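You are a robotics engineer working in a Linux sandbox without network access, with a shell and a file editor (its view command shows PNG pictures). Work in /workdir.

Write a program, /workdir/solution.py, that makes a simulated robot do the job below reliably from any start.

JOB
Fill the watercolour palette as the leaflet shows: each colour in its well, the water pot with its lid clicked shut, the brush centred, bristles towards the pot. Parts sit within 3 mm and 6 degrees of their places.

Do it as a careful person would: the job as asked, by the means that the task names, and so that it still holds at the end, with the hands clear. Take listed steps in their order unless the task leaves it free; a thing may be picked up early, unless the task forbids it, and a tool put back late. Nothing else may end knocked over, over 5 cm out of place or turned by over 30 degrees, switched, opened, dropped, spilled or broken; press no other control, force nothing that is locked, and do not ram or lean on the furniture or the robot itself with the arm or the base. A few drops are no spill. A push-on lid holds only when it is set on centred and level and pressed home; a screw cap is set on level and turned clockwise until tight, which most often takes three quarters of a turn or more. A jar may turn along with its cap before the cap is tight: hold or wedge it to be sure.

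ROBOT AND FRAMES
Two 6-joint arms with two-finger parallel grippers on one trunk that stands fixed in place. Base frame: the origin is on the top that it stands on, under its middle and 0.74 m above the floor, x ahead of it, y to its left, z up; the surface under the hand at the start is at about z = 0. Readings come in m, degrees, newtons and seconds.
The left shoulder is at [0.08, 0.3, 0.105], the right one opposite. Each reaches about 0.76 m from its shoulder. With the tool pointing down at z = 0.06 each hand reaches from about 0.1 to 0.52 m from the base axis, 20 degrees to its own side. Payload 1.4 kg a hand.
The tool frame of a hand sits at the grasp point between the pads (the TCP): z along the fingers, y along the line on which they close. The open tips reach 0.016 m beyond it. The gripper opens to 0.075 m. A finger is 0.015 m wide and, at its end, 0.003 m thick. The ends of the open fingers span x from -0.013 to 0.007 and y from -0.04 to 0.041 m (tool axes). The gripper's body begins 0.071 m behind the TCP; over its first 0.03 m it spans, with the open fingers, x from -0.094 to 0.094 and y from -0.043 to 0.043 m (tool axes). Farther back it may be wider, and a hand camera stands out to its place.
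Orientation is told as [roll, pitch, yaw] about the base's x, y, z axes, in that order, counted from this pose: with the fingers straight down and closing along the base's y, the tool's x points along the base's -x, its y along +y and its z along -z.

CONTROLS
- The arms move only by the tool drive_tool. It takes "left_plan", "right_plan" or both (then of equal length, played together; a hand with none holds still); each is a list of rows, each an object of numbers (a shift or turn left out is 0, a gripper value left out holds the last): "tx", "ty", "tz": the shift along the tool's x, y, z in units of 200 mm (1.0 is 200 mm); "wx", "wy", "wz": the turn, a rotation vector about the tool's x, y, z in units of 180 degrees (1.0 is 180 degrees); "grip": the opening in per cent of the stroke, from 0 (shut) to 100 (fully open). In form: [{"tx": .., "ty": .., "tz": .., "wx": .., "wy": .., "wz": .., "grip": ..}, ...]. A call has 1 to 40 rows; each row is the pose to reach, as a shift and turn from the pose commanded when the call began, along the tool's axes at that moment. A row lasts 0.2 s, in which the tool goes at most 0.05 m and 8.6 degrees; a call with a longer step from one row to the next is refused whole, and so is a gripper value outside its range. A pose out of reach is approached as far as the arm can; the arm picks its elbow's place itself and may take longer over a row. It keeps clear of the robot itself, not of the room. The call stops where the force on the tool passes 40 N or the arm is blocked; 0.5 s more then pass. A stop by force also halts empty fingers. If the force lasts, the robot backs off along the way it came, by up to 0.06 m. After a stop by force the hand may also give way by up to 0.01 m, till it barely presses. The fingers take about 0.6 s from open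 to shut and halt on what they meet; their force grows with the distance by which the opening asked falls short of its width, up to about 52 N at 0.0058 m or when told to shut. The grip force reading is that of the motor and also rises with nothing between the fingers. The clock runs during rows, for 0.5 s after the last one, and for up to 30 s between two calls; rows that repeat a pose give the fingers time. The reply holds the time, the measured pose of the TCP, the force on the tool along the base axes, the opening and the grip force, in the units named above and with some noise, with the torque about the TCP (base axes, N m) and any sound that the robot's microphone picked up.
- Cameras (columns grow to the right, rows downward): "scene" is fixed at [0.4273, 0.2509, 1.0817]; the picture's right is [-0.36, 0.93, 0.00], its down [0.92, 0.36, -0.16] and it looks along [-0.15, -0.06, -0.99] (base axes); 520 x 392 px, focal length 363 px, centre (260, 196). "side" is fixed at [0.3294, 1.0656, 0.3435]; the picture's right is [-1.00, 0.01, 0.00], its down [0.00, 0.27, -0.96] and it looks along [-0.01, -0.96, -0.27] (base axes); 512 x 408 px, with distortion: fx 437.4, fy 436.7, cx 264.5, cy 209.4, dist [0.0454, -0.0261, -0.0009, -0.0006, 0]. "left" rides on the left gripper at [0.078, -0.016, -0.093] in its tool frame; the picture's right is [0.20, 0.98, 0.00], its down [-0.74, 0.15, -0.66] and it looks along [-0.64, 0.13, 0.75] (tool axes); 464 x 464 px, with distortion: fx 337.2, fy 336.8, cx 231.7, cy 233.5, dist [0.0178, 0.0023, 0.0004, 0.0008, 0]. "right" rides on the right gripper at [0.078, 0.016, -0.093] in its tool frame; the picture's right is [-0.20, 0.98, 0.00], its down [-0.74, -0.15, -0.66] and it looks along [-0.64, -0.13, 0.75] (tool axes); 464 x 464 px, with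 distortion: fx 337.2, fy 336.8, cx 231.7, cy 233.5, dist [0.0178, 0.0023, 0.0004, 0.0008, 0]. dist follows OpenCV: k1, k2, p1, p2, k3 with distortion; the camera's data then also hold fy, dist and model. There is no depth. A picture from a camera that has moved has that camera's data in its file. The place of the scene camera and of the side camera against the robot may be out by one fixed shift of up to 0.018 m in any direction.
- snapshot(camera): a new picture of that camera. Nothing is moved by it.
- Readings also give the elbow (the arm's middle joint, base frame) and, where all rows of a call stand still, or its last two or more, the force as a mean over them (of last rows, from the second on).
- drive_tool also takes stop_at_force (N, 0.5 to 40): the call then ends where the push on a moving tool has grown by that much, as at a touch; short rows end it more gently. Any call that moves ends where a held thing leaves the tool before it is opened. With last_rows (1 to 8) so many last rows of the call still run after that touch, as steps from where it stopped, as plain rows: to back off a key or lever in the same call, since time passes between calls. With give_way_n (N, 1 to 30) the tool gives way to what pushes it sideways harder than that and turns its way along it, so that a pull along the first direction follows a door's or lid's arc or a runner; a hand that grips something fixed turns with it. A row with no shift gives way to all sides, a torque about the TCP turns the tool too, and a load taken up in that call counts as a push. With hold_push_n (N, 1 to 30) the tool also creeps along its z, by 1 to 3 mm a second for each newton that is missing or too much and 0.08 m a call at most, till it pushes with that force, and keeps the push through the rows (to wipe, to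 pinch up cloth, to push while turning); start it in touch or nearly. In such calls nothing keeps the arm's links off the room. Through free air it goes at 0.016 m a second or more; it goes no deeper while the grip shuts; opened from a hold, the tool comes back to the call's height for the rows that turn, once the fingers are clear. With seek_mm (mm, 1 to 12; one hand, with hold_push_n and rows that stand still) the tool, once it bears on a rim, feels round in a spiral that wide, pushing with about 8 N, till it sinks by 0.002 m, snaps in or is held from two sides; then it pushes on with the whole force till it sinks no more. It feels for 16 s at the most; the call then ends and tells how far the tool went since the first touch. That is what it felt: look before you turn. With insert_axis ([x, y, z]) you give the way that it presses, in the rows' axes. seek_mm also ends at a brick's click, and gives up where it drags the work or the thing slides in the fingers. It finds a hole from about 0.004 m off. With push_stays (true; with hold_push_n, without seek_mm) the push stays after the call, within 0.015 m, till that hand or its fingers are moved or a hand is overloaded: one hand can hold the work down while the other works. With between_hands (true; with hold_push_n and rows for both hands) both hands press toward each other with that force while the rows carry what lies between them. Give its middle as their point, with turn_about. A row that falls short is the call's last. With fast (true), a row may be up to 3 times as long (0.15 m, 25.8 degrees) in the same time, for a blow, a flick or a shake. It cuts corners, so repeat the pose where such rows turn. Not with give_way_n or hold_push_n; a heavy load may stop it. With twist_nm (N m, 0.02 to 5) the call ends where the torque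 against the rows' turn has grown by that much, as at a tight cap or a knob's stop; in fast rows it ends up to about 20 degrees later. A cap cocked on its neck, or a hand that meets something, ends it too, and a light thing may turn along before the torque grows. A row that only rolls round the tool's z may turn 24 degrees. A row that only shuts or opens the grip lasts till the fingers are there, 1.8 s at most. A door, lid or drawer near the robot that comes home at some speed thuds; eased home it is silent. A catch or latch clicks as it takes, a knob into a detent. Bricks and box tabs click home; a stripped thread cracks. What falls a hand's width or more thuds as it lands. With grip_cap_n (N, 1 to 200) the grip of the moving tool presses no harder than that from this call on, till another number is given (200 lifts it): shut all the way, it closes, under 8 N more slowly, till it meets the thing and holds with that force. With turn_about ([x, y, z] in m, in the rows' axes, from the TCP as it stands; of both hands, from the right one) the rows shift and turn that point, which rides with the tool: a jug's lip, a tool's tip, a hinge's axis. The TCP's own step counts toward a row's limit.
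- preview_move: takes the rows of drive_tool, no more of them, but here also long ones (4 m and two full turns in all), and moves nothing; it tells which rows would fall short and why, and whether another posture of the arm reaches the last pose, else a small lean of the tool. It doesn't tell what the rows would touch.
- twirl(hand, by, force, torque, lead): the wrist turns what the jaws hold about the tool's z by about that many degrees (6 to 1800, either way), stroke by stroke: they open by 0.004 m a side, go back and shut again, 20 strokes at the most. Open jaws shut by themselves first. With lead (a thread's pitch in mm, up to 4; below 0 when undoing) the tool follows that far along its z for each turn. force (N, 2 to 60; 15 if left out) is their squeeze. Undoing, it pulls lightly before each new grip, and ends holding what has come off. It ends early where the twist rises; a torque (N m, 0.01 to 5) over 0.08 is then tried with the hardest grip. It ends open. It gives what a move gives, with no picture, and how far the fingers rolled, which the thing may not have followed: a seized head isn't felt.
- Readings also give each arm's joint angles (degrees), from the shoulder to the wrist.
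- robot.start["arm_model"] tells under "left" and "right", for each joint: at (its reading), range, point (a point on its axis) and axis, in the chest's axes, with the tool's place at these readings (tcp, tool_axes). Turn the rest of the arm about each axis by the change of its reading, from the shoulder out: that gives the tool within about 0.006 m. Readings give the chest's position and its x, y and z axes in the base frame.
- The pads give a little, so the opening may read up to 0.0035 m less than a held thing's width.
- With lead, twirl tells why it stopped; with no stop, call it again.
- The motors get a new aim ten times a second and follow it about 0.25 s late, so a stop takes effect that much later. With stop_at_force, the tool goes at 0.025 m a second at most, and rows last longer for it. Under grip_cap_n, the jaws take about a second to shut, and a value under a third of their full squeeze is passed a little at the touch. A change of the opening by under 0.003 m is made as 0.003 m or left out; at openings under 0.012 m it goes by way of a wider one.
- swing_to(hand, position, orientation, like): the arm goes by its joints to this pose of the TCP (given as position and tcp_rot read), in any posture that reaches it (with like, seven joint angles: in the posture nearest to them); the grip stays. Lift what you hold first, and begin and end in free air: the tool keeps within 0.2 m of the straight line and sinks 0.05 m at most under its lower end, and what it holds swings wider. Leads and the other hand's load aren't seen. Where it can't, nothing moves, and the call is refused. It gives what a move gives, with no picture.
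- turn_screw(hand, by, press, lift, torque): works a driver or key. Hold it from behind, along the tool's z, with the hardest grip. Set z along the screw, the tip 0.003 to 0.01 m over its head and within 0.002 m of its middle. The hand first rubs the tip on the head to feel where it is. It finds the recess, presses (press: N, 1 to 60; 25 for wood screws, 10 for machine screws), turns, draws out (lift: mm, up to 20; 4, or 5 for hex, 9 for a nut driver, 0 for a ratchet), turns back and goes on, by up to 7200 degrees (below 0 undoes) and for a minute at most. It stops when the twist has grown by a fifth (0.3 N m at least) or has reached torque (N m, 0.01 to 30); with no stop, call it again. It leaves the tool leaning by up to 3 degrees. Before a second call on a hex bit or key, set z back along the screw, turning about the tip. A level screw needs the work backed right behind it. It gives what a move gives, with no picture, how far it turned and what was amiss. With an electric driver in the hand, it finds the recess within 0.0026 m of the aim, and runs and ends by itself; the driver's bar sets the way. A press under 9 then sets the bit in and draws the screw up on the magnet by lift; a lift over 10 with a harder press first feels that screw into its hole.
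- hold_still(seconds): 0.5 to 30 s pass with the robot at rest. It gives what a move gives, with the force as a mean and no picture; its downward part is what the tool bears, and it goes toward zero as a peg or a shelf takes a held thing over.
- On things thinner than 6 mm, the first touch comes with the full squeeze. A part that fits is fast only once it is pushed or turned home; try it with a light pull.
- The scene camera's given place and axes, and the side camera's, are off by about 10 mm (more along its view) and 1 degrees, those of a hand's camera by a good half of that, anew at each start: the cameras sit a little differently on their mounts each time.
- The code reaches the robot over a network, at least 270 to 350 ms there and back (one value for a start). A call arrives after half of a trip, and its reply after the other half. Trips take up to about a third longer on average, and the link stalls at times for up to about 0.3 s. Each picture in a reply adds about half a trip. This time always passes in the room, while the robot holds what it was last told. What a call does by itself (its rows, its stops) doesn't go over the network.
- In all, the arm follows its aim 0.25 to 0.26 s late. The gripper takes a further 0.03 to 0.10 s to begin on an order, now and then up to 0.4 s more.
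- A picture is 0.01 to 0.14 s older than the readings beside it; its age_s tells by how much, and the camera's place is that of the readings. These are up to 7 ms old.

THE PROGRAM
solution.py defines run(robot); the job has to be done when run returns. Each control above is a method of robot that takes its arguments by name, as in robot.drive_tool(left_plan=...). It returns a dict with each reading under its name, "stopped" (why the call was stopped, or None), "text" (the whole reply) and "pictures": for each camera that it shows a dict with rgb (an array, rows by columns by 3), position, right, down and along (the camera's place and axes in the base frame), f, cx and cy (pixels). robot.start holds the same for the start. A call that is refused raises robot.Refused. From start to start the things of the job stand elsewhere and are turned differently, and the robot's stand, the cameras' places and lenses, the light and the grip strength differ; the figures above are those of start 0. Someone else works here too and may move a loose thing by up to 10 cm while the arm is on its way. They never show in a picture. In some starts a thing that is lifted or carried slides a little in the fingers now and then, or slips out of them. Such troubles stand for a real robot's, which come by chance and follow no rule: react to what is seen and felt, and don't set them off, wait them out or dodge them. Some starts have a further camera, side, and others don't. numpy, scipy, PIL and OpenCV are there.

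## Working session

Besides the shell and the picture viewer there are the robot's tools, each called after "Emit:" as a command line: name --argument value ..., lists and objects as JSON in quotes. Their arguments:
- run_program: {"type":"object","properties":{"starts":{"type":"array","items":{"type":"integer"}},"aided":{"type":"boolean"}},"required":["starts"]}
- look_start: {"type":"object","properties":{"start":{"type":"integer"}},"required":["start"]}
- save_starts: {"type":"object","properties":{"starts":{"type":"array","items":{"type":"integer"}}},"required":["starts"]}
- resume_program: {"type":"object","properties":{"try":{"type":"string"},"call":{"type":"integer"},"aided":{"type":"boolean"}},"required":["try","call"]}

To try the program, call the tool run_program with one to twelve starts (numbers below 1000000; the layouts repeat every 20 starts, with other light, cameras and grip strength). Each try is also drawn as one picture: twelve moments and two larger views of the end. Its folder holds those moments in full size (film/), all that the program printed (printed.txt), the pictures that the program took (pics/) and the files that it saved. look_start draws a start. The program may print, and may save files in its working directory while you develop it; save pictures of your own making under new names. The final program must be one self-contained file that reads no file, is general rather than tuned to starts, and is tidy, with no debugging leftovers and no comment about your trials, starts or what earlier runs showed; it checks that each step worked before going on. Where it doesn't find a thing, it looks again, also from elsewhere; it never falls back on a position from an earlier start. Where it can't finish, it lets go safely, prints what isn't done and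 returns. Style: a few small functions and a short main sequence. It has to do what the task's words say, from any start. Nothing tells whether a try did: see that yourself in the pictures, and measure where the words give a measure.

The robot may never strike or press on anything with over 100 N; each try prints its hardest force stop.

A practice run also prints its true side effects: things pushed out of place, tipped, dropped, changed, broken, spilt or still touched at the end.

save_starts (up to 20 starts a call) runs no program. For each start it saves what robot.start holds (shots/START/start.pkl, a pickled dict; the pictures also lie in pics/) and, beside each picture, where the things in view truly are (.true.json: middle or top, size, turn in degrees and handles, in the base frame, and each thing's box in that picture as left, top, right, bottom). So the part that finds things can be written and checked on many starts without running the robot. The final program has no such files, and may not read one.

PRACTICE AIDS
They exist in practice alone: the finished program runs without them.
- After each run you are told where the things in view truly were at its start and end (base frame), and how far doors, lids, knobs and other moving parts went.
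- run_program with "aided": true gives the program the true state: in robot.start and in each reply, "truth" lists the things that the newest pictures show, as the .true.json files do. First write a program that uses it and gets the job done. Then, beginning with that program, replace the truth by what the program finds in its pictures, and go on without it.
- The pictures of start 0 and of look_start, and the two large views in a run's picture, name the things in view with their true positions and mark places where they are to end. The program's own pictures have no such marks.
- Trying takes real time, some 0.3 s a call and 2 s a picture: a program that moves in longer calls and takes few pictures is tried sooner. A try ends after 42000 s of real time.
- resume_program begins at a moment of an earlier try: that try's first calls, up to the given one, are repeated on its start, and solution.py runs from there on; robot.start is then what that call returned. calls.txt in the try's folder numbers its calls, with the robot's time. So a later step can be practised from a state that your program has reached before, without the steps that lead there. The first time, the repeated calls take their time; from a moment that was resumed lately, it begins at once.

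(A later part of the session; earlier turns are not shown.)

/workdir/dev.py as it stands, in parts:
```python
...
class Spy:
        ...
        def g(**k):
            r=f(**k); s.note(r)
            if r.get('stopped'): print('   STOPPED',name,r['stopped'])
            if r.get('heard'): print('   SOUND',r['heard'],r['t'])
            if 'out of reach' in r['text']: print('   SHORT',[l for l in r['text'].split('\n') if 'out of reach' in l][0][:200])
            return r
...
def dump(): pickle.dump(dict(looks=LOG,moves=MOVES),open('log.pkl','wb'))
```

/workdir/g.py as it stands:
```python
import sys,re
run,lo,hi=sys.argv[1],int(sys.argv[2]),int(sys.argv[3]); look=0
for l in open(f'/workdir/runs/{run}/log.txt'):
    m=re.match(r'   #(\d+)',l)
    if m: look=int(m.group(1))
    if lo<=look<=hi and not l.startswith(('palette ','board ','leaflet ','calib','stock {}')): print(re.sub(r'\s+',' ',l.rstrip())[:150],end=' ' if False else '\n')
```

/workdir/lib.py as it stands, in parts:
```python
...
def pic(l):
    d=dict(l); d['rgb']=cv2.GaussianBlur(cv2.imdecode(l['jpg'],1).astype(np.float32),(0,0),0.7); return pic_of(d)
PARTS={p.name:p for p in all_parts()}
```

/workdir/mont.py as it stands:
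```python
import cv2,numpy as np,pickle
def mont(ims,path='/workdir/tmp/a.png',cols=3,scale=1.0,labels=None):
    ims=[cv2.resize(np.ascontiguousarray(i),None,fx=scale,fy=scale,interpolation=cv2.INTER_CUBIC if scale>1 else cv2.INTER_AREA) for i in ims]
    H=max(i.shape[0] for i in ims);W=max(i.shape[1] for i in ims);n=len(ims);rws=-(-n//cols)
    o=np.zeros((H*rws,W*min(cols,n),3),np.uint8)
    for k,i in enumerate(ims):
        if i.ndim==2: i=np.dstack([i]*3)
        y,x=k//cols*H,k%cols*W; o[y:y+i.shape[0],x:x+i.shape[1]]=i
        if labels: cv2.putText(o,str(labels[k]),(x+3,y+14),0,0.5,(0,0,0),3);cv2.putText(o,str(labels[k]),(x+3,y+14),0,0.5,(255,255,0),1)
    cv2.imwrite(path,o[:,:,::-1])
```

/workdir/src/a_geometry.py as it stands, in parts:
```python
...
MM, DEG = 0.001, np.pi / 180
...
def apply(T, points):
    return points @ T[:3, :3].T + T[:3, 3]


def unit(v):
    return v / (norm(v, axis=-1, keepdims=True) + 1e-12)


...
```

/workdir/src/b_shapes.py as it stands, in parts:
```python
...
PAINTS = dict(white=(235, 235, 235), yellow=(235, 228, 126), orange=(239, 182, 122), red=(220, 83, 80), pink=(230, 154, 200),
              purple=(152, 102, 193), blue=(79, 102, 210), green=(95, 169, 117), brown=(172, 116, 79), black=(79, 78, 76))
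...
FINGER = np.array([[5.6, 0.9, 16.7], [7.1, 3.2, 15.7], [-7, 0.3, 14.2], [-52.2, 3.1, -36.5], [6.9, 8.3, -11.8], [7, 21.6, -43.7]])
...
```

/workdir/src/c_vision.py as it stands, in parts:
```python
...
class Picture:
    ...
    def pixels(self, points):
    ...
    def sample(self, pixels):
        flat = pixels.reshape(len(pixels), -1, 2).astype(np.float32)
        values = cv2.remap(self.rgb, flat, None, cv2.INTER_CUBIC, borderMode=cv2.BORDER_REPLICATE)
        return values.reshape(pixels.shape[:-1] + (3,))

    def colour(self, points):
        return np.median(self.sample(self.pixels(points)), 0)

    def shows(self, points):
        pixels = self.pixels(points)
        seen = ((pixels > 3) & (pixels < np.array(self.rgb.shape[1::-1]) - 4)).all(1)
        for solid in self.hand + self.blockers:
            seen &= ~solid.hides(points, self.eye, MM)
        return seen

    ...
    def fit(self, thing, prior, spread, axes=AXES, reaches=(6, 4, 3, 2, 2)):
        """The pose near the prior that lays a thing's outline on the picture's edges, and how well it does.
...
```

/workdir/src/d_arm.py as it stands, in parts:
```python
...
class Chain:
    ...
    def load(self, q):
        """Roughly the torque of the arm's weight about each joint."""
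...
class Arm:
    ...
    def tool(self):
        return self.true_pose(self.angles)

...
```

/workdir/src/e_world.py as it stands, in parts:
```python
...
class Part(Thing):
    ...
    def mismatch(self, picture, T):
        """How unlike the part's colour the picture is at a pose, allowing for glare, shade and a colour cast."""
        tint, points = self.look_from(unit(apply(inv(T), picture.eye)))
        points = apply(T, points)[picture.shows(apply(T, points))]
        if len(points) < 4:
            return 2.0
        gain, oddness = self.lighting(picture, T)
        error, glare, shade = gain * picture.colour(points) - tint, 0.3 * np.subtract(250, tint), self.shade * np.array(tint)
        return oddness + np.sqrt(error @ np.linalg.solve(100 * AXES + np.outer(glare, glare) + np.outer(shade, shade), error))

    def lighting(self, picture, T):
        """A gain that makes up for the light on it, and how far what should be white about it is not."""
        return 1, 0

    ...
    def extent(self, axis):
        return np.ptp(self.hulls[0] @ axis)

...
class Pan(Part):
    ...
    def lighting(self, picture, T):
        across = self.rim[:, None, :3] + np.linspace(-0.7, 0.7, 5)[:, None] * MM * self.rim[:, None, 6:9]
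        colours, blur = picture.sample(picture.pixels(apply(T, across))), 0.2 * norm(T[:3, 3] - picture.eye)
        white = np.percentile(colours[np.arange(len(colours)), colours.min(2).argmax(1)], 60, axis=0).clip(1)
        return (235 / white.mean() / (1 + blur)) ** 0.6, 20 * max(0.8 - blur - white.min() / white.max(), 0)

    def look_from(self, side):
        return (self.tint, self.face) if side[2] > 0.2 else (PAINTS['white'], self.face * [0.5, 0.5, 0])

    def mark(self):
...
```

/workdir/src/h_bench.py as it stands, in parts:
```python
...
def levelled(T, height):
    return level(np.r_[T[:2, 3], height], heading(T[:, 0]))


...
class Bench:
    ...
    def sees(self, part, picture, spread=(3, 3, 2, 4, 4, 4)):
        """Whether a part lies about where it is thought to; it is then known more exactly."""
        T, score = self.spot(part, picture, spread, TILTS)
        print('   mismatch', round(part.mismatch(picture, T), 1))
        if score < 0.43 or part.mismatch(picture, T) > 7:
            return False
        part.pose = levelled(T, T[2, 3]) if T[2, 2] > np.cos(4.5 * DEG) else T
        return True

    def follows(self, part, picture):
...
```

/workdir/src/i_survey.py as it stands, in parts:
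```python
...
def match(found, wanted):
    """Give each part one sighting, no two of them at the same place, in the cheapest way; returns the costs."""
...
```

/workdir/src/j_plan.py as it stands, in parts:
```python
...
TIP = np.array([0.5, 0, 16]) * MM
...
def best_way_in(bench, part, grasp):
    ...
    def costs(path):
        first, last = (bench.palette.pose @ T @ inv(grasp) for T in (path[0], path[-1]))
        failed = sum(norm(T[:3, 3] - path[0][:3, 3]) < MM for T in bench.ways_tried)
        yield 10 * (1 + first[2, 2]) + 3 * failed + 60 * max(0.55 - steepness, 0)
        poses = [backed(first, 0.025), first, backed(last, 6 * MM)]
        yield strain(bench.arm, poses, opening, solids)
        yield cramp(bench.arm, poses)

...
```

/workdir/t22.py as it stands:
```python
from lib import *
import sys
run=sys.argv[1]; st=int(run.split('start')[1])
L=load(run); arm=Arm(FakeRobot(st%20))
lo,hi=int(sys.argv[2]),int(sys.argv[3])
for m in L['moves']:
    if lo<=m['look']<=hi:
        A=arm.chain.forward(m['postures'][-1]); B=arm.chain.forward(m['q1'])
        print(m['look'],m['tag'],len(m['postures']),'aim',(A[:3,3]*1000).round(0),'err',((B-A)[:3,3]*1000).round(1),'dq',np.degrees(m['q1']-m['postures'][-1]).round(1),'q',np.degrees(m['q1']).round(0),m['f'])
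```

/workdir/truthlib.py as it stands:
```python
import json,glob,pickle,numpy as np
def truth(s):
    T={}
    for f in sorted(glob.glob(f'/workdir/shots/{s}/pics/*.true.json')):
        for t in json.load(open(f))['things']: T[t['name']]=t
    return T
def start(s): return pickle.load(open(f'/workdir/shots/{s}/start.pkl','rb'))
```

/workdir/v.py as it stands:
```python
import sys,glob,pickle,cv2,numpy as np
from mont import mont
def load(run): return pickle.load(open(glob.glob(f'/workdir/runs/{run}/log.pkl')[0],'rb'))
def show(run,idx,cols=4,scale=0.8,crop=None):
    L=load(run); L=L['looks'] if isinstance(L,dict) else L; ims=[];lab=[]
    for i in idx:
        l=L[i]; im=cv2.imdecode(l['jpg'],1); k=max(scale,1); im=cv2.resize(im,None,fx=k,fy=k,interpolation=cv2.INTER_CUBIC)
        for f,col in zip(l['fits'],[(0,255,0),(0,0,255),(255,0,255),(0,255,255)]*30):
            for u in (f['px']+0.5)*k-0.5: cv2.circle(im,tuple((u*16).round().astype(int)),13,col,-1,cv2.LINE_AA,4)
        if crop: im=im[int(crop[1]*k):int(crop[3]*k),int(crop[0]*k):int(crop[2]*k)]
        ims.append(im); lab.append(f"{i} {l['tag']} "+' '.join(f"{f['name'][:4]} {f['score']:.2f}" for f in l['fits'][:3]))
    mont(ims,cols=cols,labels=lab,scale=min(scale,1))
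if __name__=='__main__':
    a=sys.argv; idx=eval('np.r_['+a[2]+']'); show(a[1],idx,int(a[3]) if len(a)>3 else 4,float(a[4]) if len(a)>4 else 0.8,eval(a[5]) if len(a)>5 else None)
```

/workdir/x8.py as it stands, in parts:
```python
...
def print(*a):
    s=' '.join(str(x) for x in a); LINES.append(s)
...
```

View /workdir/tmp/a.png

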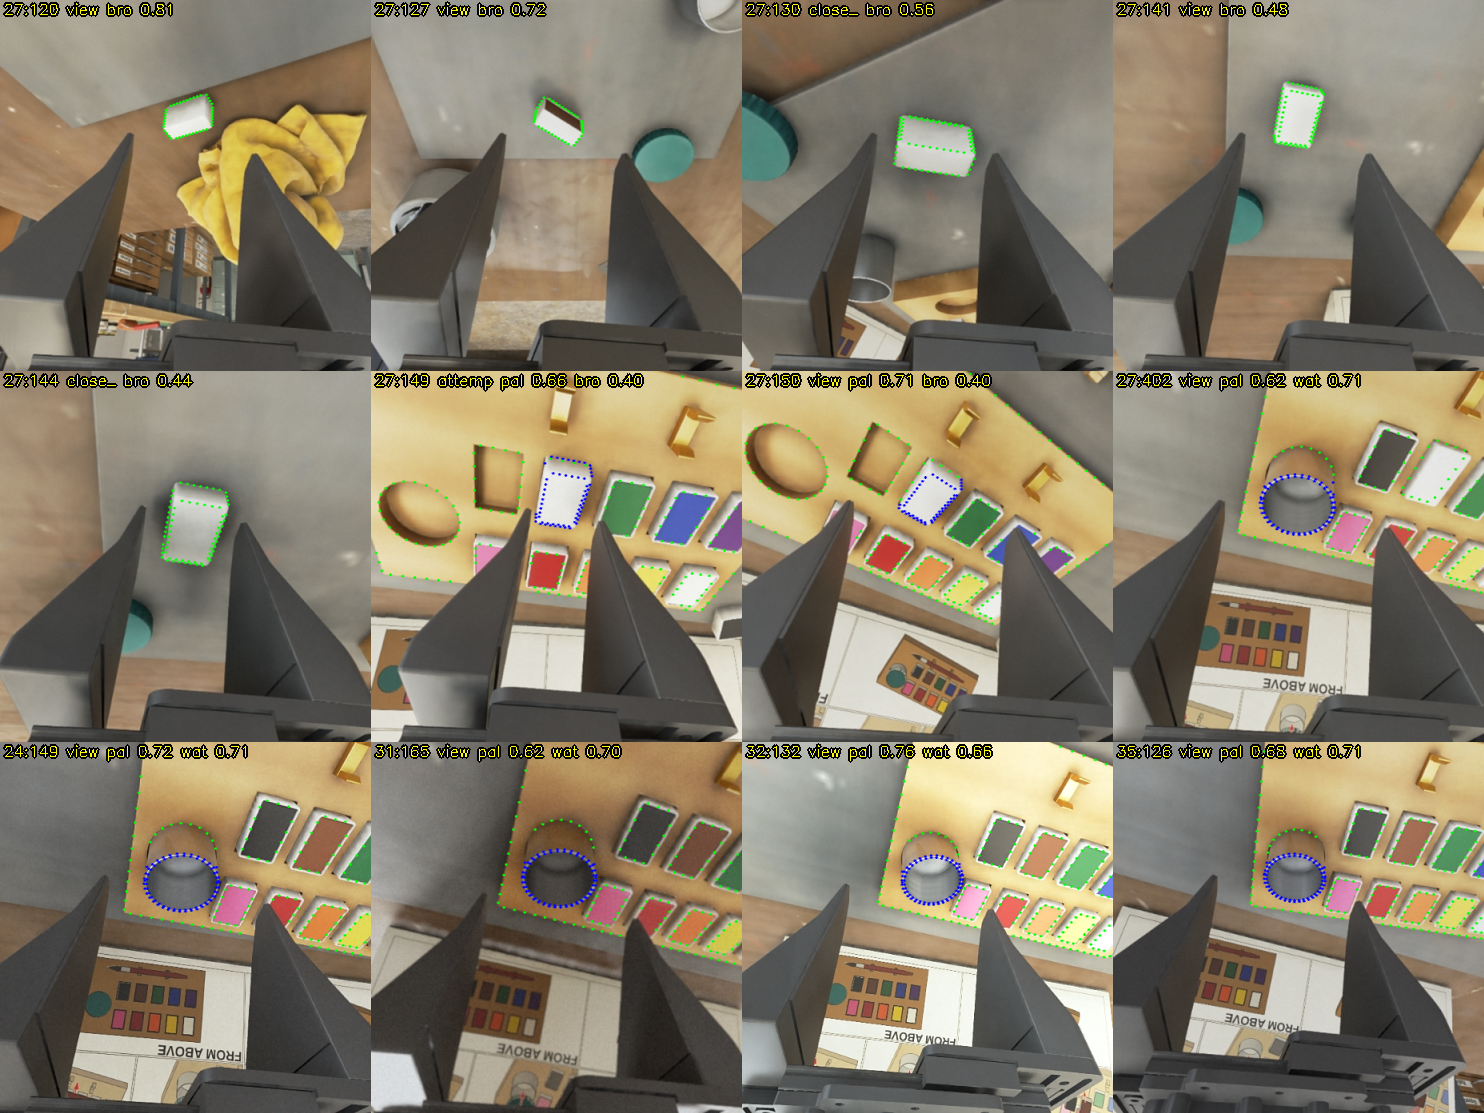

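```bash
cd /workdir && cat > t50.py <<'EOF'
from lib import *
import sys,re,glob
for b in ('018','019'):
  for d in sorted(glob.glob(f'/workdir/runs/{b}_start*'),key=lambda d:int(d.split('start')[1])):
    run=d.split('/')[-1]; L=load(run); lines=open(d+'/log.txt').read().split('\n'); look=0
    for n,l in enumerate(lines):
        m=re.match(r'   #(\d+)',l)
        if m: look=int(m.group(1))
        if l.startswith('   height'):
            k=L['looks'][look]; f=k['fits'][0]; fail=lines[n+1].startswith('attempt')
            if f['name']!='water pot' and not fail: continue
            P=[x for x in k['fits'] if x['name']=='palette'][0]['T']
            T=inv(P)@f['T']; tool=inv(P)@k['tool']; g=inv(f['T'])@k['tool']
            bite=PARTS[f['name']].extent(Z)*500-apply(g,FINGER[:3]*[1,0,1]*MM)[:,2].min()*1000
            home=[x for x in lines[n:n+8] if x.startswith('home?')]
            print(run,look,f['name'][:6],'top leans',(T[:2,2]*57).round(0),'closing',tool[:2,1].round(1),'bite %.1f'%bite,'x %.1f'%(apply(g,TIP)@g[:3,0]*1000),'h',l.split()[1],'FAIL'*fail,home[0].split('[')[1][:-1] if home and not fail else '')
EOF
python3 t50.py
```

```text
018_start0 147 water  top leans [-0. -6.] closing [-1.  -0.3] bite 14.8 x -1.4 h -1.4  -0.5 -0.1 -1.1 -0.2  0.1 -0. 
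018_start3 133 water  top leans [ 0. -6.] closing [-1.   0.1] bite 15.6 x 0.2 h -0.8  -0.6 -0.3 -0.4 -0.  -0.1  0. 
018_start6 153 water  top leans [ 0. -6.] closing [-1.  -0.3] bite 15.0 x -0.9 h 4.8  -1.   0.3 -1.9 -0.   0.5 -0. 
018_start7 77 blue p top leans [-7.  5.] closing [-0. -1.] bite 6.9 x -0.7 h 3.8 FAIL 
018_start7 136 water  top leans [-0. -6.] closing [-1.  -0.3] bite 15.1 x -0.1 h -1.3  -0.6 -0.7 -0.5  0.2  0.1  0. 
018_start11 159 water  top leans [-0. -6.] closing [-1.   0.1] bite 14.9 x -0.1 h -1.3  -0.2 -0.2 -0.9 -0.2  0.  -0. 
018_start13 140 water  top leans [-0. -6.] closing [-1.  -0.3] bite 15.4 x -0.1 h -1.4  -0.2  0.1 -0.9 -0.   0.1 -0. 
018_start14 124 water  top leans [-0. -6.] closing [-1.  -0.3] bite 14.7 x -0.9 h -2.4  -0.4 -0.3 -1.9  0.8  0.5  0. 
018_start17 141 water  top leans [-0.  6.] closing [0.6 0.8] bite 12.8 x -2.7 h -0.4   0.4  0.2 -0.3  0.1  0.8 -0. 
019_start21 121 water  top leans [ 0. -6.] closing [-1. -0.] bite 13.5 x -0.2 h -1.3  -0.2 -0.1 -1.2  0.2  0.  -0. 
019_start24 56 orange top leans [-7.  6.] closing [ 0. -1.] bite 8.0 x 0.5 h 5.8 FAIL 
019_start24 59 orange top leans [7. 5.] closing [-0. -1.] bite 8.2 x 0.4 h 5.6 FAIL 
019_start24 145 water  top leans [-0. -6.] closing [-1.  -0.1] bite 14.3 x 0.3 h 7.6 FAIL 
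019_start24 147 water  top leans [-0. -6.] closing [-1.  -0.1] bite 14.4 x 0.3 h 3.7  -0.4  1.4  1.8 -8.2 -1.4  0.1
019_start24 157 water  top leans [-0.  6.] closing [-1.  -0.1] bite 12.9 x 1.2 h -1.8  -0.3  0.6 -1.7  0.3  0.3  0. 
019_start25 132 water  top leans [-0. -6.] closing [-1.   0.1] bite 16.4 x -1.7 h -1.3   0.4 -0.2  0.  -0.3  0.4 -0. 
019_start27 57 orange top leans [-8. -4.] closing [ 0. -1.] bite 11.6 x 0.9 h 5.3 FAIL 
019_start27 60 orange top leans [ 6. -4.] closing [-0. -1.] bite 10.6 x 0.7 h 5.1 FAIL 
019_start27 400 water  top leans [-0. -6.] closing [-1. -0.] bite 14.1 x -1.3 h 2.0   0.   1.9  1.9 -8.3  1.9 -0.2
019_start27 409 water  top leans [ 0. -6.] closing [-1.  0.] bite 13.6 x -0.0 h 3.3   0.2  1.6  1.8 -7.2  4.7  0.2
019_start27 419 water  top leans [-0.  6.] closing [-0.9 -0.4] bite 15.5 x -1.0 h 3.5  -1.4 -0.5  0.8  7.8 -3.7 -0. 
019_start27 430 water  top leans [-0.  6.] closing [-1. -0.] bite 13.5 x -1.5 h -0.3  -0.5  1.3 -0.7 -0.3  0.1 -0. 
019_start28 132 water  top leans [ 0. -6.] closing [-1.  -0.3] bite 15.6 x 0.2 h -1.2  -0.3 -0.1 -1.1 -0.1 -0.   0. 
019_start29 123 water  top leans [-0. -6.] closing [-1. -0.] bite 13.7 x -0.5 h -0.9   0.4 -0.9 -0.3  0.3 -0.2 -0. 
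019_start30 33 white  top leans [-7.  5.] closing [0. 1.] bite 8.9 x -2.9 h 3.8 FAIL 
019_start30 126 water  top leans [-0. -6.] closing [-1.  -0.1] bite 14.6 x -0.9 h 2.6   0.5  0.2 -1.1 -0.   0.2 -0. 
019_start31 36 white  top leans [-8.  4.] closing [0. 1.] bite 10.1 x 0.2 h 6.9 FAIL 
019_start31 40 white  top leans [-6. -6.] closing [-0.  1.] bite 10.4 x 0.1 h 6.5 FAIL 
019_start31 163 water  top leans [ 0. -6.] closing [-1.  -0.3] bite 15.0 x 1.2 h 1.6  -1.2  1.5  1.  -8.3 -1.5  0.2
019_start31 172 water  top leans [-6.  0.] closing [-1.  -0.1] bite 14.2 x -0.5 h -1.8  -0.3 -0.2 -1.1 -0.2  0.3 -0. 
019_start32 22 white  top leans [-6.  5.] closing [0.1 1. ] bite 10.9 x -4.6 h 4.8 FAIL 
019_start32 25 white  top leans [-7. -5.] closing [0.1 1. ] bite 7.6 x -3.0 h 6.9 FAIL 
019_start32 130 water  top leans [-0. -6.] closing [-1.  -0.3] bite 16.7 x -1.5 h 3.8  -1.3  0.5  2.1 -6.  -5.4 -0. 
019_start32 141 water  top leans [6. 0.] closing [-1.  -0.1] bite 13.0 x -0.9 h -2.1   0.1 -0.8 -0.4  0.4  0.   0. 
019_start32 150 lid top leans [-12.   0.] closing [-1.  -0.1] bite 7.1 x -1.2 h 3.6 FAIL 
019_start35 124 water  top leans [-0. -6.] closing [-1.   0.1] bite 16.3 x -0.8 h 2.6   0.2  0.8  2.4 -7.9  1.6 -0. 
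019_start35 133 water  top leans [-0. -6.] closing [-1. -0.] bite 13.4 x 0.7 h 1.1   0.2  1.   2.  -7.2 -1.3  0. 
019_start35 145 water  top leans [-0. -6.] closing [-1.  0.] bite 14.4 x 0.4 h -0.6   0.3 -0.6 -0.2  0.7 -0.   0. 
019_start36 122 water  top leans [ 0. -6.] closing [-1.  -0.1] bite 14.3 x -0.1 h 2.1   0.1  0.1 -0.1 -0.   0.1  0. 
019_start38 44 orange top leans [ 7. -5.] closing [ 0.1 -1. ] bite 11.3 x -2.1 h 5.9 FAIL 
019_start38 52 orange top leans [-8. -5.] closing [ 0. -1.] bite 8.7 x -1.1 h 3.7 FAIL 
019_start38 129 water  top leans [ 0. -6.] closing [-1.  -0.3] bite 15.1 x -0.4 h -1.4  -0.3 -0.7 -1.2  0.4  0.4 -0. 
```

```bash
cd /workdir && cat > t51.py <<'EOF'
from lib import *
import sys,re,glob
def feats(p,part,T):
    pts=apply(T,part.face); pts=pts[p.shows(pts)]
    if len(pts)<4: return None
    across = part.rim[:, None, :3] + np.linspace(-0.7, 0.7, 5)[:, None] * MM * part.rim[:, None, 6:9]
    colours=p.sample(p.pixels(apply(T, across)))
    white = np.percentile(colours[np.arange(len(colours)), colours.min(2).argmax(1)], 60, axis=0).clip(1)
    return p.colour(pts),white
rows=[]
for d in sorted(glob.glob('/workdir/runs/01[89]_start*')):
    run=d.split('/')[-1]; L=load(run)
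    for i,l in enumerate(L['looks']):
        fs=[f for f in l['fits'] if f['name'].endswith('pan') and f['score']>0.38 and unit(apply(inv(f['T']),l['pose'][:3,3]))[2]>0.3]
        if not fs or l['tag']=='insert' and i%3: continue
        p=pic(l)
        for f in fs:
            r=feats(p,PARTS[f['name']],f['T'])
            if r: rows.append((run,i,f['name'],l['tag'],f['score'],r[0],r[1],PARTS[f['name']].mismatch(p,f['T']),norm(f['T'][:3,3]-p.eye)))
pickle.dump(rows,open('tmp/faces.pkl','wb'))
for name in [c+' pan' for c in PAINTS]:
    R=[r for r in rows if r[2]==name and not (r[0]=='019_start27' and name=='brown pan')]
    q=np.array([(r[5]/r[6]).min() for r in R]); m=np.array([r[7] for r in R]); s=np.array([r[4] for r in R])
    print(name,len(R),'ratio',np.percentile(q,[1,50,95,99,100]).round(2),'mism',np.percentile(m,[50,95,99,100]).round(1),'score',np.percentile(s,[0,1,5,50]).round(2))
R=[r for r in rows if r[0]=='019_start27' and r[2]=='brown pan' and r[1]>140]
print('overturned',len(R),np.percentile([(r[5]/r[6]).min() for r in R],[0,5,50,100]).round(2),np.percentile([r[7] for r in R],[0,5,50,100]).round(1))
EOF
python3 t51.py
```

```text
white pan 207 ratio [0.91 1.03 1.1  1.17 1.26] mism [0.6 1.8 2.9 3.7] score [0.43 0.5  0.58 0.76]
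yellow pan 214 ratio [0.12 0.31 0.89 0.99 1.  ] mism [2.  3.1 3.5 4. ] score [0.45 0.53 0.62 0.75]
orange pan 221 ratio [0.11 0.27 0.75 0.82 0.85] mism [2.4 3.9 4.4 4.4] score [0.39 0.5  0.65 0.77]
red pan 209 ratio [0.12 0.26 0.59 0.89 0.94] mism [1.4 4.1 5.  5.5] score [0.41 0.45 0.62 0.77]
pink pan 196 ratio [0.31 0.55 0.73 0.81 0.84] mism [1.4 3.5 4.2 4.4] score [0.62 0.63 0.7  0.78]
purple pan 193 ratio [0.17 0.34 0.57 0.7  0.72] mism [2.2 4.4 5.3 6.1] score [0.56 0.59 0.66 0.77]
blue pan 198 ratio [0.16 0.26 0.37 0.4  0.54] mism [1.4 3.9 4.9 6.7] score [0.63 0.63 0.67 0.75]
green pan 192 ratio [0.15 0.27 0.52 0.65 0.74] mism [1.9 3.9 4.5 4.8] score [0.51 0.65 0.67 0.77]
brown pan 198 ratio [0.18 0.27 0.52 0.7  0.75] mism [2.  3.7 4.2 4.8] score [0.56 0.57 0.64 0.75]
black pan 209 ratio [0.13 0.25 0.37 0.65 0.81] mism [0.5 1.  1.6 2.2] score [0.47 0.54 0.63 0.75]
overturned 32 [0.72 0.82 0.99 1.  ] [2.6 2.7 2.9 3.1]
```

```bash
cd /workdir && cat > t52.py <<'EOF'
from lib import *
import sys,re,glob
W=PARTS['white pan']
offs=np.arange(-3,1.6,0.25)
def prof(p,T):
    g=W.groove; pts=g[:,None,:3]+offs[:,None]*MM*g[:,None,6:9]
    ok=p.shows(apply(T,g[:,:3]))
    if ok.sum()<10: return None
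    v=p.sample(p.pixels(apply(T,pts)))[ok].mean(-1)
    return v
def dip(v):
    d=np.minimum(v[:,4:],v[:,:-4])-v[:,2:-2]   # darker than 0.5 mm to both sides
    e=np.minimum(v[:,6:],v[:,:-6])-v[:,3:-3]
    return np.median(e.max(1))
A=[];B=[]
for d in sorted(glob.glob('/workdir/runs/01[89]_start*')):
    run=d.split('/')[-1]; L=load(run)
    for i,l in enumerate(L['looks']):
        for f in l['fits']:
            over=run=='019_start27' and f['name']=='brown pan' and i>140
            if (f['name']=='white pan' or over) and f['score']>0.38 and l['tag']!='insert' and unit(apply(inv(f['T']),l['pose'][:3,3]))[2]>0.4:
                p=pic(l); T=f['T']
                if over: T,_=p.fit(W,T,(3,3,2,4,4,4))
                v=prof(p,T)
                if v is not None: (B if over else A).append((dip(v),norm(T[:3,3]-p.eye),run[4:],i,l['tag'],np.median(v)))
for lo,hi in ((0,0.145),(0.145,0.17),(0.17,0.3)):
    print(lo,hi,'up',np.percentile([a[0] for a in A if lo<=a[1]<hi],[0,5,25,50,100]).round(1),'over',np.sort([a[0] for a in B if lo<=a[1]<hi]).round(1)[-8:])
import collections
best=collections.defaultdict(list)
for a in A: best[a[2]].append(round(float(a[0]),1))
for k,v in best.items(): print(k,v)
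EOF
python3 t52.py; grep -h -B0 "^take white\|^take orange" runs/019_start{24,27,30,31,32,38}/log.txt | awk '$4>8'
```

```text
0 0.145 up [-0.7  0.2  7.  15.  35.3] over [-1.3 -0.5 -0.2 -0.2 -0.2]
0.145 0.17 up [-1.1 -0.2  4.6 10.6 29.5] over [-0.1  0.1  0.1  0.2  0.3]
0.17 0.3 up [-4.2 -1.7 -0.5  0.1 13.9] over [0.2 0.2 0.2 0.2 0.2 0.3 0.3 0.3]
start0 [0.7, 8.0, 17.3, 22.9, 5.9, 13.8, 0.2, -0.6]
start11 [-1.0, 5.1, 14.7, 13.8, 14.6]
start13 [7.4, 11.3, 26.0, 22.0, 28.2, 15.0, 0.1, -0.7]
start14 [3.2, 7.1, 15.0, 18.1, 17.7, 13.1, 0.2, -0.4]
start17 [-0.3, -0.5, -0.2, 0.0, -0.7, 0.0, 0.3, -0.4, -0.6, -0.1]
start3 [1.2, 0.4, 5.3, 7.1, 5.1, 2.6, -0.1, -1.6]
start6 [-0.5, 15.4, 25.1, 30.4, 14.8, 11.3, -0.6, 0.2]
start7 [0.1, 6.0, 8.9, 8.7, 4.4, 4.0, -0.1, -0.1, -0.2, -1.6, 5.3, -0.1]
start21 [5.0, 6.2, 23.8, 23.3, 21.4, 12.4, -0.1, -0.0]
start24 [13.9, 22.0, 22.6, 22.5, 19.7, 15.3, 17.1, 2.9, -0.2]
start25 [1.2, 12.5, 26.2, 28.3, 24.7, 19.3, 0.5, 6.0, 0.2]
start27 [4.5, 7.3, 20.7, 16.8, 23.2, 20.1, 9.7, -1.5, -1.1, -2.1, -1.2, -1.0]
start28 [0.2, 4.2, 24.9, 35.3, 0.2, 17.8, 0.2, 7.7, 0.4, 4.9]
start29 [3.4, 5.4, 12.1, 17.0, 20.5, 13.5, -0.3, -0.4]
start30 [-0.1, 2.5, 6.2, 6.1, 6.8, 4.4, -1.1, -2.8]
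start31 [-4.2, -1.1, 7.9, 9.1, 10.7, -2.7, -0.4, 0.1, 6.2, 6.4, 0.1, -1.0, -1.6]
start32 [0.1, 11.0, 21.6, 15.9, 19.3, 3.3, 5.7, 29.5, 22.4, 20.9, 25.6, 5.3, 4.0, 1.9]
start35 [0.8, 8.8, 14.7, 20.8, 14.6, 10.8, 8.2, 7.4]
start36 [2.5, 5.9, 16.2, 14.6, 18.6, 9.9, 1.0, -0.0]
start38 [0.0, 3.4, 8.0, 6.7, 6.8, 7.4, 1.2, 0.3, -0.6, -0.3]
take orange pan 17.0 (1, 0, (0, 20), 0, 20)
take white pan 22.1 (3, 40, (10, 0), 0, 20)
take white pan 28.0 (1, 15, (0, 20), 0, 20)
take white pan 27.0 (3, 35, (20, 0), 0, 20)
take orange pan 25.0 (1, 15, (0, 20), 0, 20)
```

```bash
cd /workdir && python3 - <<'EOF'
def sub(f,a,b,n=1):
    s=open(f).read(); assert s.count(a)>=1,(f,a); open(f,'w').write(s.replace(a,b,n))
sub('src/e_world.py','''        gain, oddness = self.lighting(picture, T)
        error, glare, shade = gain * picture.colour(points) - tint, 0.3 * np.subtract(250, tint), self.shade * np.array(tint)
''','''        colour = picture.colour(points)
        gain, oddness = self.lighting(picture, T, colour, tint)
        error, glare, shade = gain * colour - tint, 0.3 * np.subtract(250, tint), self.shade * np.array(tint)
''')
sub('src/e_world.py','''    def lighting(self, picture, T):
        """A gain that makes up for the light on it, and how far what should be white about it is not."""
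''','''    def lighting(self, picture, T, colour, tint):
        """A gain that makes up for the light on it, and a cost for colour where it should be white or the reverse."""
''')
sub('src/e_world.py',"    def lighting(self, picture, T):\n        across","    def lighting(self, picture, T, colour, tint):\n        across")
sub('src/e_world.py','''        return (235 / white.mean() / (1 + blur)) ** 0.6, 20 * max(0.8 - blur - white.min() / white.max(), 0)
''','''        stained = max(0.8 - blur - white.min() / white.max(), 0)
        bare = max((colour / white).min() - 0.8 - blur, 0) * (tint != PAINTS['white'])
        return (235 / white.mean() / (1 + blur)) ** 0.6, 20 * stained + 30 * bare
''')
sub('src/e_world.py','''        return (self.tint, self.face) if side[2] > 0.2 else (PAINTS['white'], self.face * [0.5, 0.5, 0])
''','''        if side[2] > 0.2:
            return self.tint, self.face
        return PAINTS['white'], self.face * ([1, 1, -1] if side[2] < -0.2 else [0.5, 0.5, 0])
''')
sub('src/h_bench.py','''        if score < 0.43 or part.mismatch(picture, T) > 7:
            return False
        part.pose = levelled(T, T[2, 3]) if T[2, 2] > np.cos(4.5 * DEG) else T
        return True
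''','''        for seen in (T @ flip for flip in part.flips):
            if score > 0.43 and part.mismatch(picture, seen) < 7:
                part.pose = levelled(seen, seen[2, 3]) if seen[2, 2] > np.cos(4.5 * DEG) else seen
                return True
        return False
''')
sub('src/j_plan.py',"        yield 10 * (1 + first[2, 2]) + 3 * failed + 60 * max(0.55 - steepness, 0)\n",
"        pivoting = max(0.1 - abs(first[2, 1]), 0)\n        yield 10 * (1 + first[2, 2]) + 3 * failed + 60 * pivoting + 60 * max(0.55 - steepness, 0)\n")
EOF
python3 g.py 019_start24 33 41 | grep -v mism; python3 t22.py 019_start24 37 39 | cut -c1-170; python3 g.py 019_start35 154 164 | grep -v "mism\|check_pal"
cat > t53.py <<'EOF'
from lib import *
L=load('019_start27')
for i in (120,121,127,128,129,130,141,142,143,144,149,150,151,158):
    l=L['looks'][i]; p=pic(l); f=[f for f in l['fits'] if 'brown' in f['name']][0]; B=PARTS['brown pan']
    print(i,round(unit(apply(inv(f['T']),p.eye))[2],2),[round(B.mismatch(p,f['T']@F),1) for F in B.flips])
EOF
python3 t53.py
```

```text
 #33 check_held white pan 0.74 [-0. -0. -0. 0.1 -0. -0.1] in palette [-1.6 3.3 13.3]
 #33 check_palette palette 0.84 [ 0.5 -0.2 0.1 -0. 0. -0. ]
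 #34 check_held white pan 0.73 [ 0. 0. 0. 0.1 0.1 -0.1] in palette [-1.5 1.1 14. ]
 #34 check_palette palette 0.84 [-0.6 0.1 0. 0. -0.1 0. ]
 height -0.5
 #35 check_palette palette 0.80 [-0.8 0.2 -0.2 -0.1 -0.1 -0. ]
 #35 sees white pan 0.75 [ 0.1 0.3 0.9 -0.1 2. 0.8] in palette [0.1 0.3 0.9]
home? white pan [0.1 0.3 0.9 0.3 0.1 0.7]
== white pan True t 255.4 cpu 83 (array([ 0.2, 0.7, -0. ]), 0, 1.0)
 #36 sees yellow pan 0.85 [ 3.2 -0. 0.4 -0.2 0.1 0.1]
take yellow pan 17.9 (0, -30, (0, 0), 0, 20)
 #37 sees yellow pan 0.70 [-2.1 2. -0.8 4.4 -1.3 0.2]
attempt: a pose is out of reach
 #38 sees yellow pan 0.79 [ 2. -1.4 -0.5 -4.4 2. -0.7]
take yellow pan 24.8 (0, -30, (0, 0), 0, 20)
 #39 sees yellow pan 0.78 [ 0.2 2.3 -0.5 0.4 -0.9 0.7]
 #40 sees yellow pan 0.79 [-2. -0.2 -0. 0.3 -1.1 -0. ]
 #41 sees yellow pan 0.79 [ 0.1 -0.4 0.1 0.2 -1.2 -0. ]
37 travel 17 aim [625. 315.  61.] err [-2.3 -0.2  0.7] dq [-0.  -1.1  1.8 -0.8  0.   0.3] q [-2. 54. 42. 55. 86. -6.] [-8.4, -0.8, -1.1]
38 travel 12 aim [591. 334. 106.] err [-0.2  1.1 -3.9] dq [-0.2  0.2  0.5 -0.4 -0.3  0.2] q [  1.  49.  41.  71.  90. -73.] [-6.6, 0.2, -3.4]
39 travel 12 aim [624. 315.  60.] err [-0.3 -0.8  5. ] dq [ 0.1 -0.6  0.1  0.1 -0.1 -0.3] q [-2. 54. 41. 55. 86. -7.] [-0.1, -0.4, 0.2]
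 #154 sees lid 0.69 [-0.1 0.8 0.4 0. 0.2 -0. ] in palette [-0.1 0.8 0.4]
home? lid [-0.1 0.8 0.4 0.7 0. -0. ]
 #155 sees lid 0.65 [-1.2 2.1 -0.4 -1.3 1.3 -0. ] in palette [-1.3 2.9 0. ]
press 8 [-1.1, 0.9, 5.9]
press 13 [0.7, -0.2, 11.6]
 SOUND snap 999.5
press 18 [-0.2, 0.1, 15.0] snap
== lid True t 1005.7 cpu 135 (array([-0.5, -1. , 0. ]), 0, 9.0)
 #156 sees brush 0.62 [-0.3 -0.5 2.6 0. 0.3 0.2]
take brush 10.8 (1, 0, (0, 0), 3, 20)
 #157 sees brush 0.67 [-0.3 -1.6 3.2 -0. 0.2 -0.1]
 #158 sees brush 0.62 [ 1.3 -0.2 2.5 -0. -0.5 0.1]
 #159 sees brush 0.64 [ 0.1 -0.1 1.1 0. -1.1 0. ]
 #160 check_held brush 0.61 [-0. -0.3 0.4 0. -1.4 -0.1]
way in 0.7
 #161 check_held brush 0.54 [-0.6 -0.1 -0.9 0. 0.3 -0. ]
 #162 check_held brush 0.49 [-0.3 -0.1 -0.8 -0. 0. -0.1] in palette [-0.3 0.1 17.1]
 height -1.2
 #163 sees brush 0.75 [ 4.1 -1.3 -5.4 -0. 2.7 -0.3] in palette [ 4.1 -1.3 -5.4]
home? brush [ 4.1 -1.3 -5.4 0.2 0.2 -0.3]
 #164 sees brush 0.72 [ 6.1 0.2 -2. 0. 1.3 0.4] in palette [ 6.1 0.2 -2. ]
home? brush [ 6.1 0.2 -2. 0.5 0.4 0.4]
attempt: the brush does not sit in its place
120 -0.63 [np.float64(1.7), np.float64(4.5)]
121 -0.14 [np.float64(1.1), np.float64(1.2)]
127 -0.4 [np.float64(8.0), np.float64(3.6)]
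128 0.54 [np.float64(6.2), np.float64(1.3)]
129 0.57 [np.float64(5.7), np.float64(1.5)]
130 0.59 [np.float64(6.9), np.float64(1.4)]
141 0.93 [np.float64(6.8), np.float64(0.5)]
142 0.87 [np.float64(6.2), np.float64(0.7)]
143 0.84 [np.float64(6.9), np.float64(1.3)]
144 0.81 [np.float64(6.7), np.float64(1.3)]
149 0.81 [np.float64(7.6), np.float64(0.5)]
150 0.82 [np.float64(7.3), np.float64(0.4)]
151 0.82 [np.float64(7.7), np.float64(0.4)]
158 0.79 [np.float64(7.6), np.float64(0.2)]
```

```bash
cd /workdir && ls && wc -l src/* && cat build.sh && cat src/a_geometry.py src/b_shapes.py
```

```text
an1.py
an2.py
an3.py
an4.py
an5.py
an6.py
build.sh
cam.py
dev.py
edgefit.py
g.py
kin.py
lib.py
mont.py
old
pics
plot.py
runs
s.py
shots
solution.py
src
start0
t1.py
t10.py
t11.py
t12.py
t13.py
t14.py
t15.py
t16.py
t17.py
t18.py
t19.py
t2.py
t20.py
t21.py
t22.py
t3.py
t30.py
t31.py
t32.py
t33.py
t34.py
t35.py
t36.py
t37.py
t38.py
t39.py
t4.py
t40.py
t41.py
t42.py
t43.py
t44.py
t45.py
t46.py
t47.py
t48.py
t49.py
t5.py
t50.py
t51.py
t52.py
t53.py
t6.py
t7.py
t8.py
t9.py
tmp
truthlib.py
v.py
w.py
x1.py
x10.py
x2.py
x3.py
x4.py
x5.py
x6.py
x7.py
x8.py
x9.py
x_common.py
xs.py
  120 src/a_geometry.py
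   86 src/b_shapes.py
  126 src/c_vision.py
  195 src/d_arm.py
  215 src/e_world.py
   90 src/f_clear.py
   29 src/g_calibrate.py
  119 src/h_bench.py
  181 src/i_survey.py
  134 src/j_plan.py
  226 src/k_handle.py
 1521 total
#!/bin/bash
cd /workdir; cat src/[a-y]_*.py "$@" > solution.py; python3 -c "import ast;ast.parse(open('/workdir/solution.py').read())"
import functools
import heapq
import itertools

import cv2
import numpy as np
from numpy.lib.stride_tricks import sliding_window_view
from numpy.linalg import inv, norm
from scipy.optimize import least_squares, linear_sum_assignment
from scipy.spatial import ConvexHull
from scipy.spatial.transform import Rotation

MM, DEG = 0.001, np.pi / 180
X, Y, Z = AXES = np.eye(3)
DOWN = np.diag([-1.0, 1.0, -1.0])


class Trouble(Exception):
    """A step did not work out."""


# ---------------------------------------------------------------- geometry

def turn(vector):
    return cv2.Rodrigues(np.array(vector, float))[0]


def turn_vector(R):
    return Rotation.from_matrix(R).as_rotvec()


def pose(R=np.eye(3), p=(0, 0, 0)):
    T = np.eye(4)
    T[:3, :3], T[:3, 3] = R, p
    return T


def shift(p):
    return pose(p=p)


def nudge(step):
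    """The pose of a shift and a rotation vector."""
    return pose(turn(step[3:]), step[:3])


def about(point, vector):
    """The motion that turns about a point."""
    R = turn(vector)
    return pose(R, point - R @ point)


def between(A, B):
    """Shift and rotation vector from pose A to pose B, in A's axes."""
    D = inv(A) @ B
    return np.r_[D[:3, 3], turn_vector(D[:3, :3])]


def apart(A, B):
    """The angle between the attitudes of two poses."""
    return np.arccos(np.clip((np.sum(A[:3, :3] * B[:3, :3]) - 1) / 2, -1, 1))


def apply(T, points):
    return points @ T[:3, :3].T + T[:3, 3]


def unit(v):
    return v / (norm(v, axis=-1, keepdims=True) + 1e-12)


def angle(a, b, axis):
    """The angle from a to b about the axis."""
    return np.arctan2(np.cross(a, b) @ axis, a @ b - (a @ axis) * (b @ axis))


def heading(v):
    return np.arctan2(v[1], v[0])


def level(p, yaw):
    return pose(turn(yaw * Z), p)


def grid(*axes):
    return np.array(list(itertools.product(*axes)), float)


def box(size, centre=(0, 0, 0)):
    return (grid(*[(-0.5, 0.5)] * 3) * size + centre) * MM


def ring(count):
    a = np.arange(count) * 2 * np.pi / count
    return np.c_[np.cos(a), np.sin(a), 0 * a]


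def drum(radius, low, high):
    return np.vstack([ring(16) * radius + z * Z for z in (low, high)]) * MM


class Solid:
    """The convex hull of some points."""

    def __init__(self, points):
        self.planes = np.unique(ConvexHull(points).equations.round(6), axis=0)
        self.centre = points.mean(0)
        self.radius = norm(points - self.centre, axis=1).max()

    def distance(self, points):
        return (points @ self.planes[:, :3].T + self.planes[:, 3]).max(-1)

    def hides(self, points, eye, margin):
        """Which of the points lie behind the solid, grown by the margin."""
        rays = points - eye
        rate = rays @ self.planes[:, :3].T
        reach = (margin - self.planes[:, :3] @ eye - self.planes[:, 3]) / np.where(rate == 0, 1e-12, rate)
        enter = np.where(rate < 0, reach, 0).max(1)
        leave = np.where(rate >= 0, reach, np.inf).min(1)
        return enter < np.minimum(leave, 1 - 4 * MM / norm(rays, axis=1))


# ---------------------------------------------------------------- shapes (sizes in mm)
# An outline has a row for each sample of an edge: its place, its direction, the way across
# it, and 1 where the picture gets lighter that way or 0 where it may change either way.

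def edge(a, b, across, count, lighter=1, trim=0.12):
    a, b = np.array(a) * MM, np.array(b) * MM
    along = np.linspace(trim, 1 - trim, count)[:, None]
    return np.c_[a + along * (b - a), np.tile(np.r_[unit(b - a), across, lighter], (count, 1))]


def frame(centre, width, length, counts, way=1, lighter=1, trim=0.12):
    """A level rectangle, crossed outwards (way 1) or inwards (-1)."""
    c, u, v = np.array(centre), X * width / 2, Y * length / 2
    return np.vstack([part for s in (-1, 1) for part in (
        edge(c + s * v - u, c + s * v + u, s * way * Y, counts[0], lighter, trim),
        edge(c + s * u - v, c + s * u + v, s * way * X, counts[1], lighter, trim))])


def circle(centre, radius, count, way=1, lighter=1):
    out = ring(count)
    return np.c_[(centre + radius * out) * MM, np.cross(Z, out), way * out, np.full(count, lighter)]


def limb(a, b, radii, eye, count, lighter=1):
    """The two sides of a cone from a to b as seen from the eye, crossed inwards."""
    a, b = np.array(a, float), np.array(b, float)
    side = unit(np.cross(b - a, eye / MM - a))
    return [edge(a + s * radii[0] * side, b + s * radii[1] * side, -s * side, count, lighter) for s in (-1, 1)]


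def band(x, radius, eye, across, lighter):
    """The visible part of a ring round the x axis."""
    facing = unit(eye * [0, 1, 1])
    out = np.array([turn(a * X) @ facing for a in np.linspace(-0.8, 0.8, 5)])
    return np.c_[(x * X + radius * out) * MM, np.cross(X, out), np.tile(np.r_[across, lighter], (5, 1))]


PAINTS = dict(white=(235, 235, 235), yellow=(235, 228, 126), orange=(239, 182, 122), red=(220, 83, 80), pink=(230, 154, 200),
              purple=(152, 102, 193), blue=(79, 102, 210), green=(95, 169, 117), brown=(172, 116, 79), black=(79, 78, 76))
BOARD_TOP, PALETTE_TOP, POT_TOP = 9 * MM, 29 * MM, 53 * MM
WELLS = [np.array([-96.5 + 36 * column, y, 0]) for y in (45, -11) for column in range(5)]
POT_WELL = np.array([92.2, 20, 0])
PAN_SIZE = np.array([24, 36, 14])


def tub_outline(eye):
    """The edges of a pan that stand against the background."""
    eye, half, parts = eye / MM, PAN_SIZE / 2 - [0.1, 0.1, 0.3], []
    for i, j, k in ((0, 1, 2), (0, 2, 1), (1, 2, 0)):
        for si, sj in itertools.product((-1, 1), repeat=2):
            if (si * eye[i] > half[i]) != (sj * eye[j] > half[j]):
                corner, along = half * (si * AXES[i] + sj * AXES[j]), half * AXES[k]
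                side = unit(np.cross(along, eye - corner))
                parts.append(edge(corner - along, corner + along, -side * np.sign(side @ corner), (7, 10, 4)[k]))
    return np.vstack(parts)


def drum_outline(eye, radius, half, lighter):
    """The end that faces the eye, the visible arc of the other end, and the sides."""
    up = 1 if eye[2] > 0 else -1
    far = circle(-up * half * Z, radius, 36, -1, 0)
    far = far[np.sum((eye - far[:, :3]) * far[:, 6:9], 1) < -0.2 * norm(eye)]
    return [circle(up * half * Z, radius, 36, -1, lighter), far] + limb(-half * Z, half * Z, (radius,) * 2, eye, 3, 0)


def finger_outline(opening):
    parts = []
    for side in (-1, 1):
        inner, outer, heel, root, knee, hip = (FINGER + Y * opening / MM / 2) * [1, side, 1]
        parts += [edge(heel, root, -side * Y, 14), edge(inner, heel, -side * Y, 4, trim=0.2),
                  edge(outer, knee, side * Y, 8), edge(knee, hip, side * Y, 8), edge(inner, outer, Z, 2, trim=0.4)]
    return np.vstack(parts)


FINGER = np.array([[5.6, 0.9, 16.7], [7.1, 3.2, 15.7], [-7, 0.3, 14.2], [-52.2, 3.1, -36.5], [6.9, 8.3, -11.8], [7, 21.6, -43.7]])
FINGER_PIECES = (
    [(x, y, z) for z, xs, ys in ((16, (7, -6), (0, 3)), (-12, (7, -31), (0, 8.5))) for x in xs for y in ys],
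    [(x, y, z) for z, xs, ys in ((-12, (7, -31), (0, 8.5)), (-68, (9, -88), (0, 32))) for x in xs for y in ys])


def hand_hulls(opening):
    """Corners of the fingers and of the gripper's rail, in the tool's frame."""
    return [(np.array(piece) * MM + Y * opening / 2) * [1, side, 1] for piece in FINGER_PIECES for side in (-1, 1)] + [
        box((108, 100 + opening / MM / 2, 26), (-42, 0, -78))]
```

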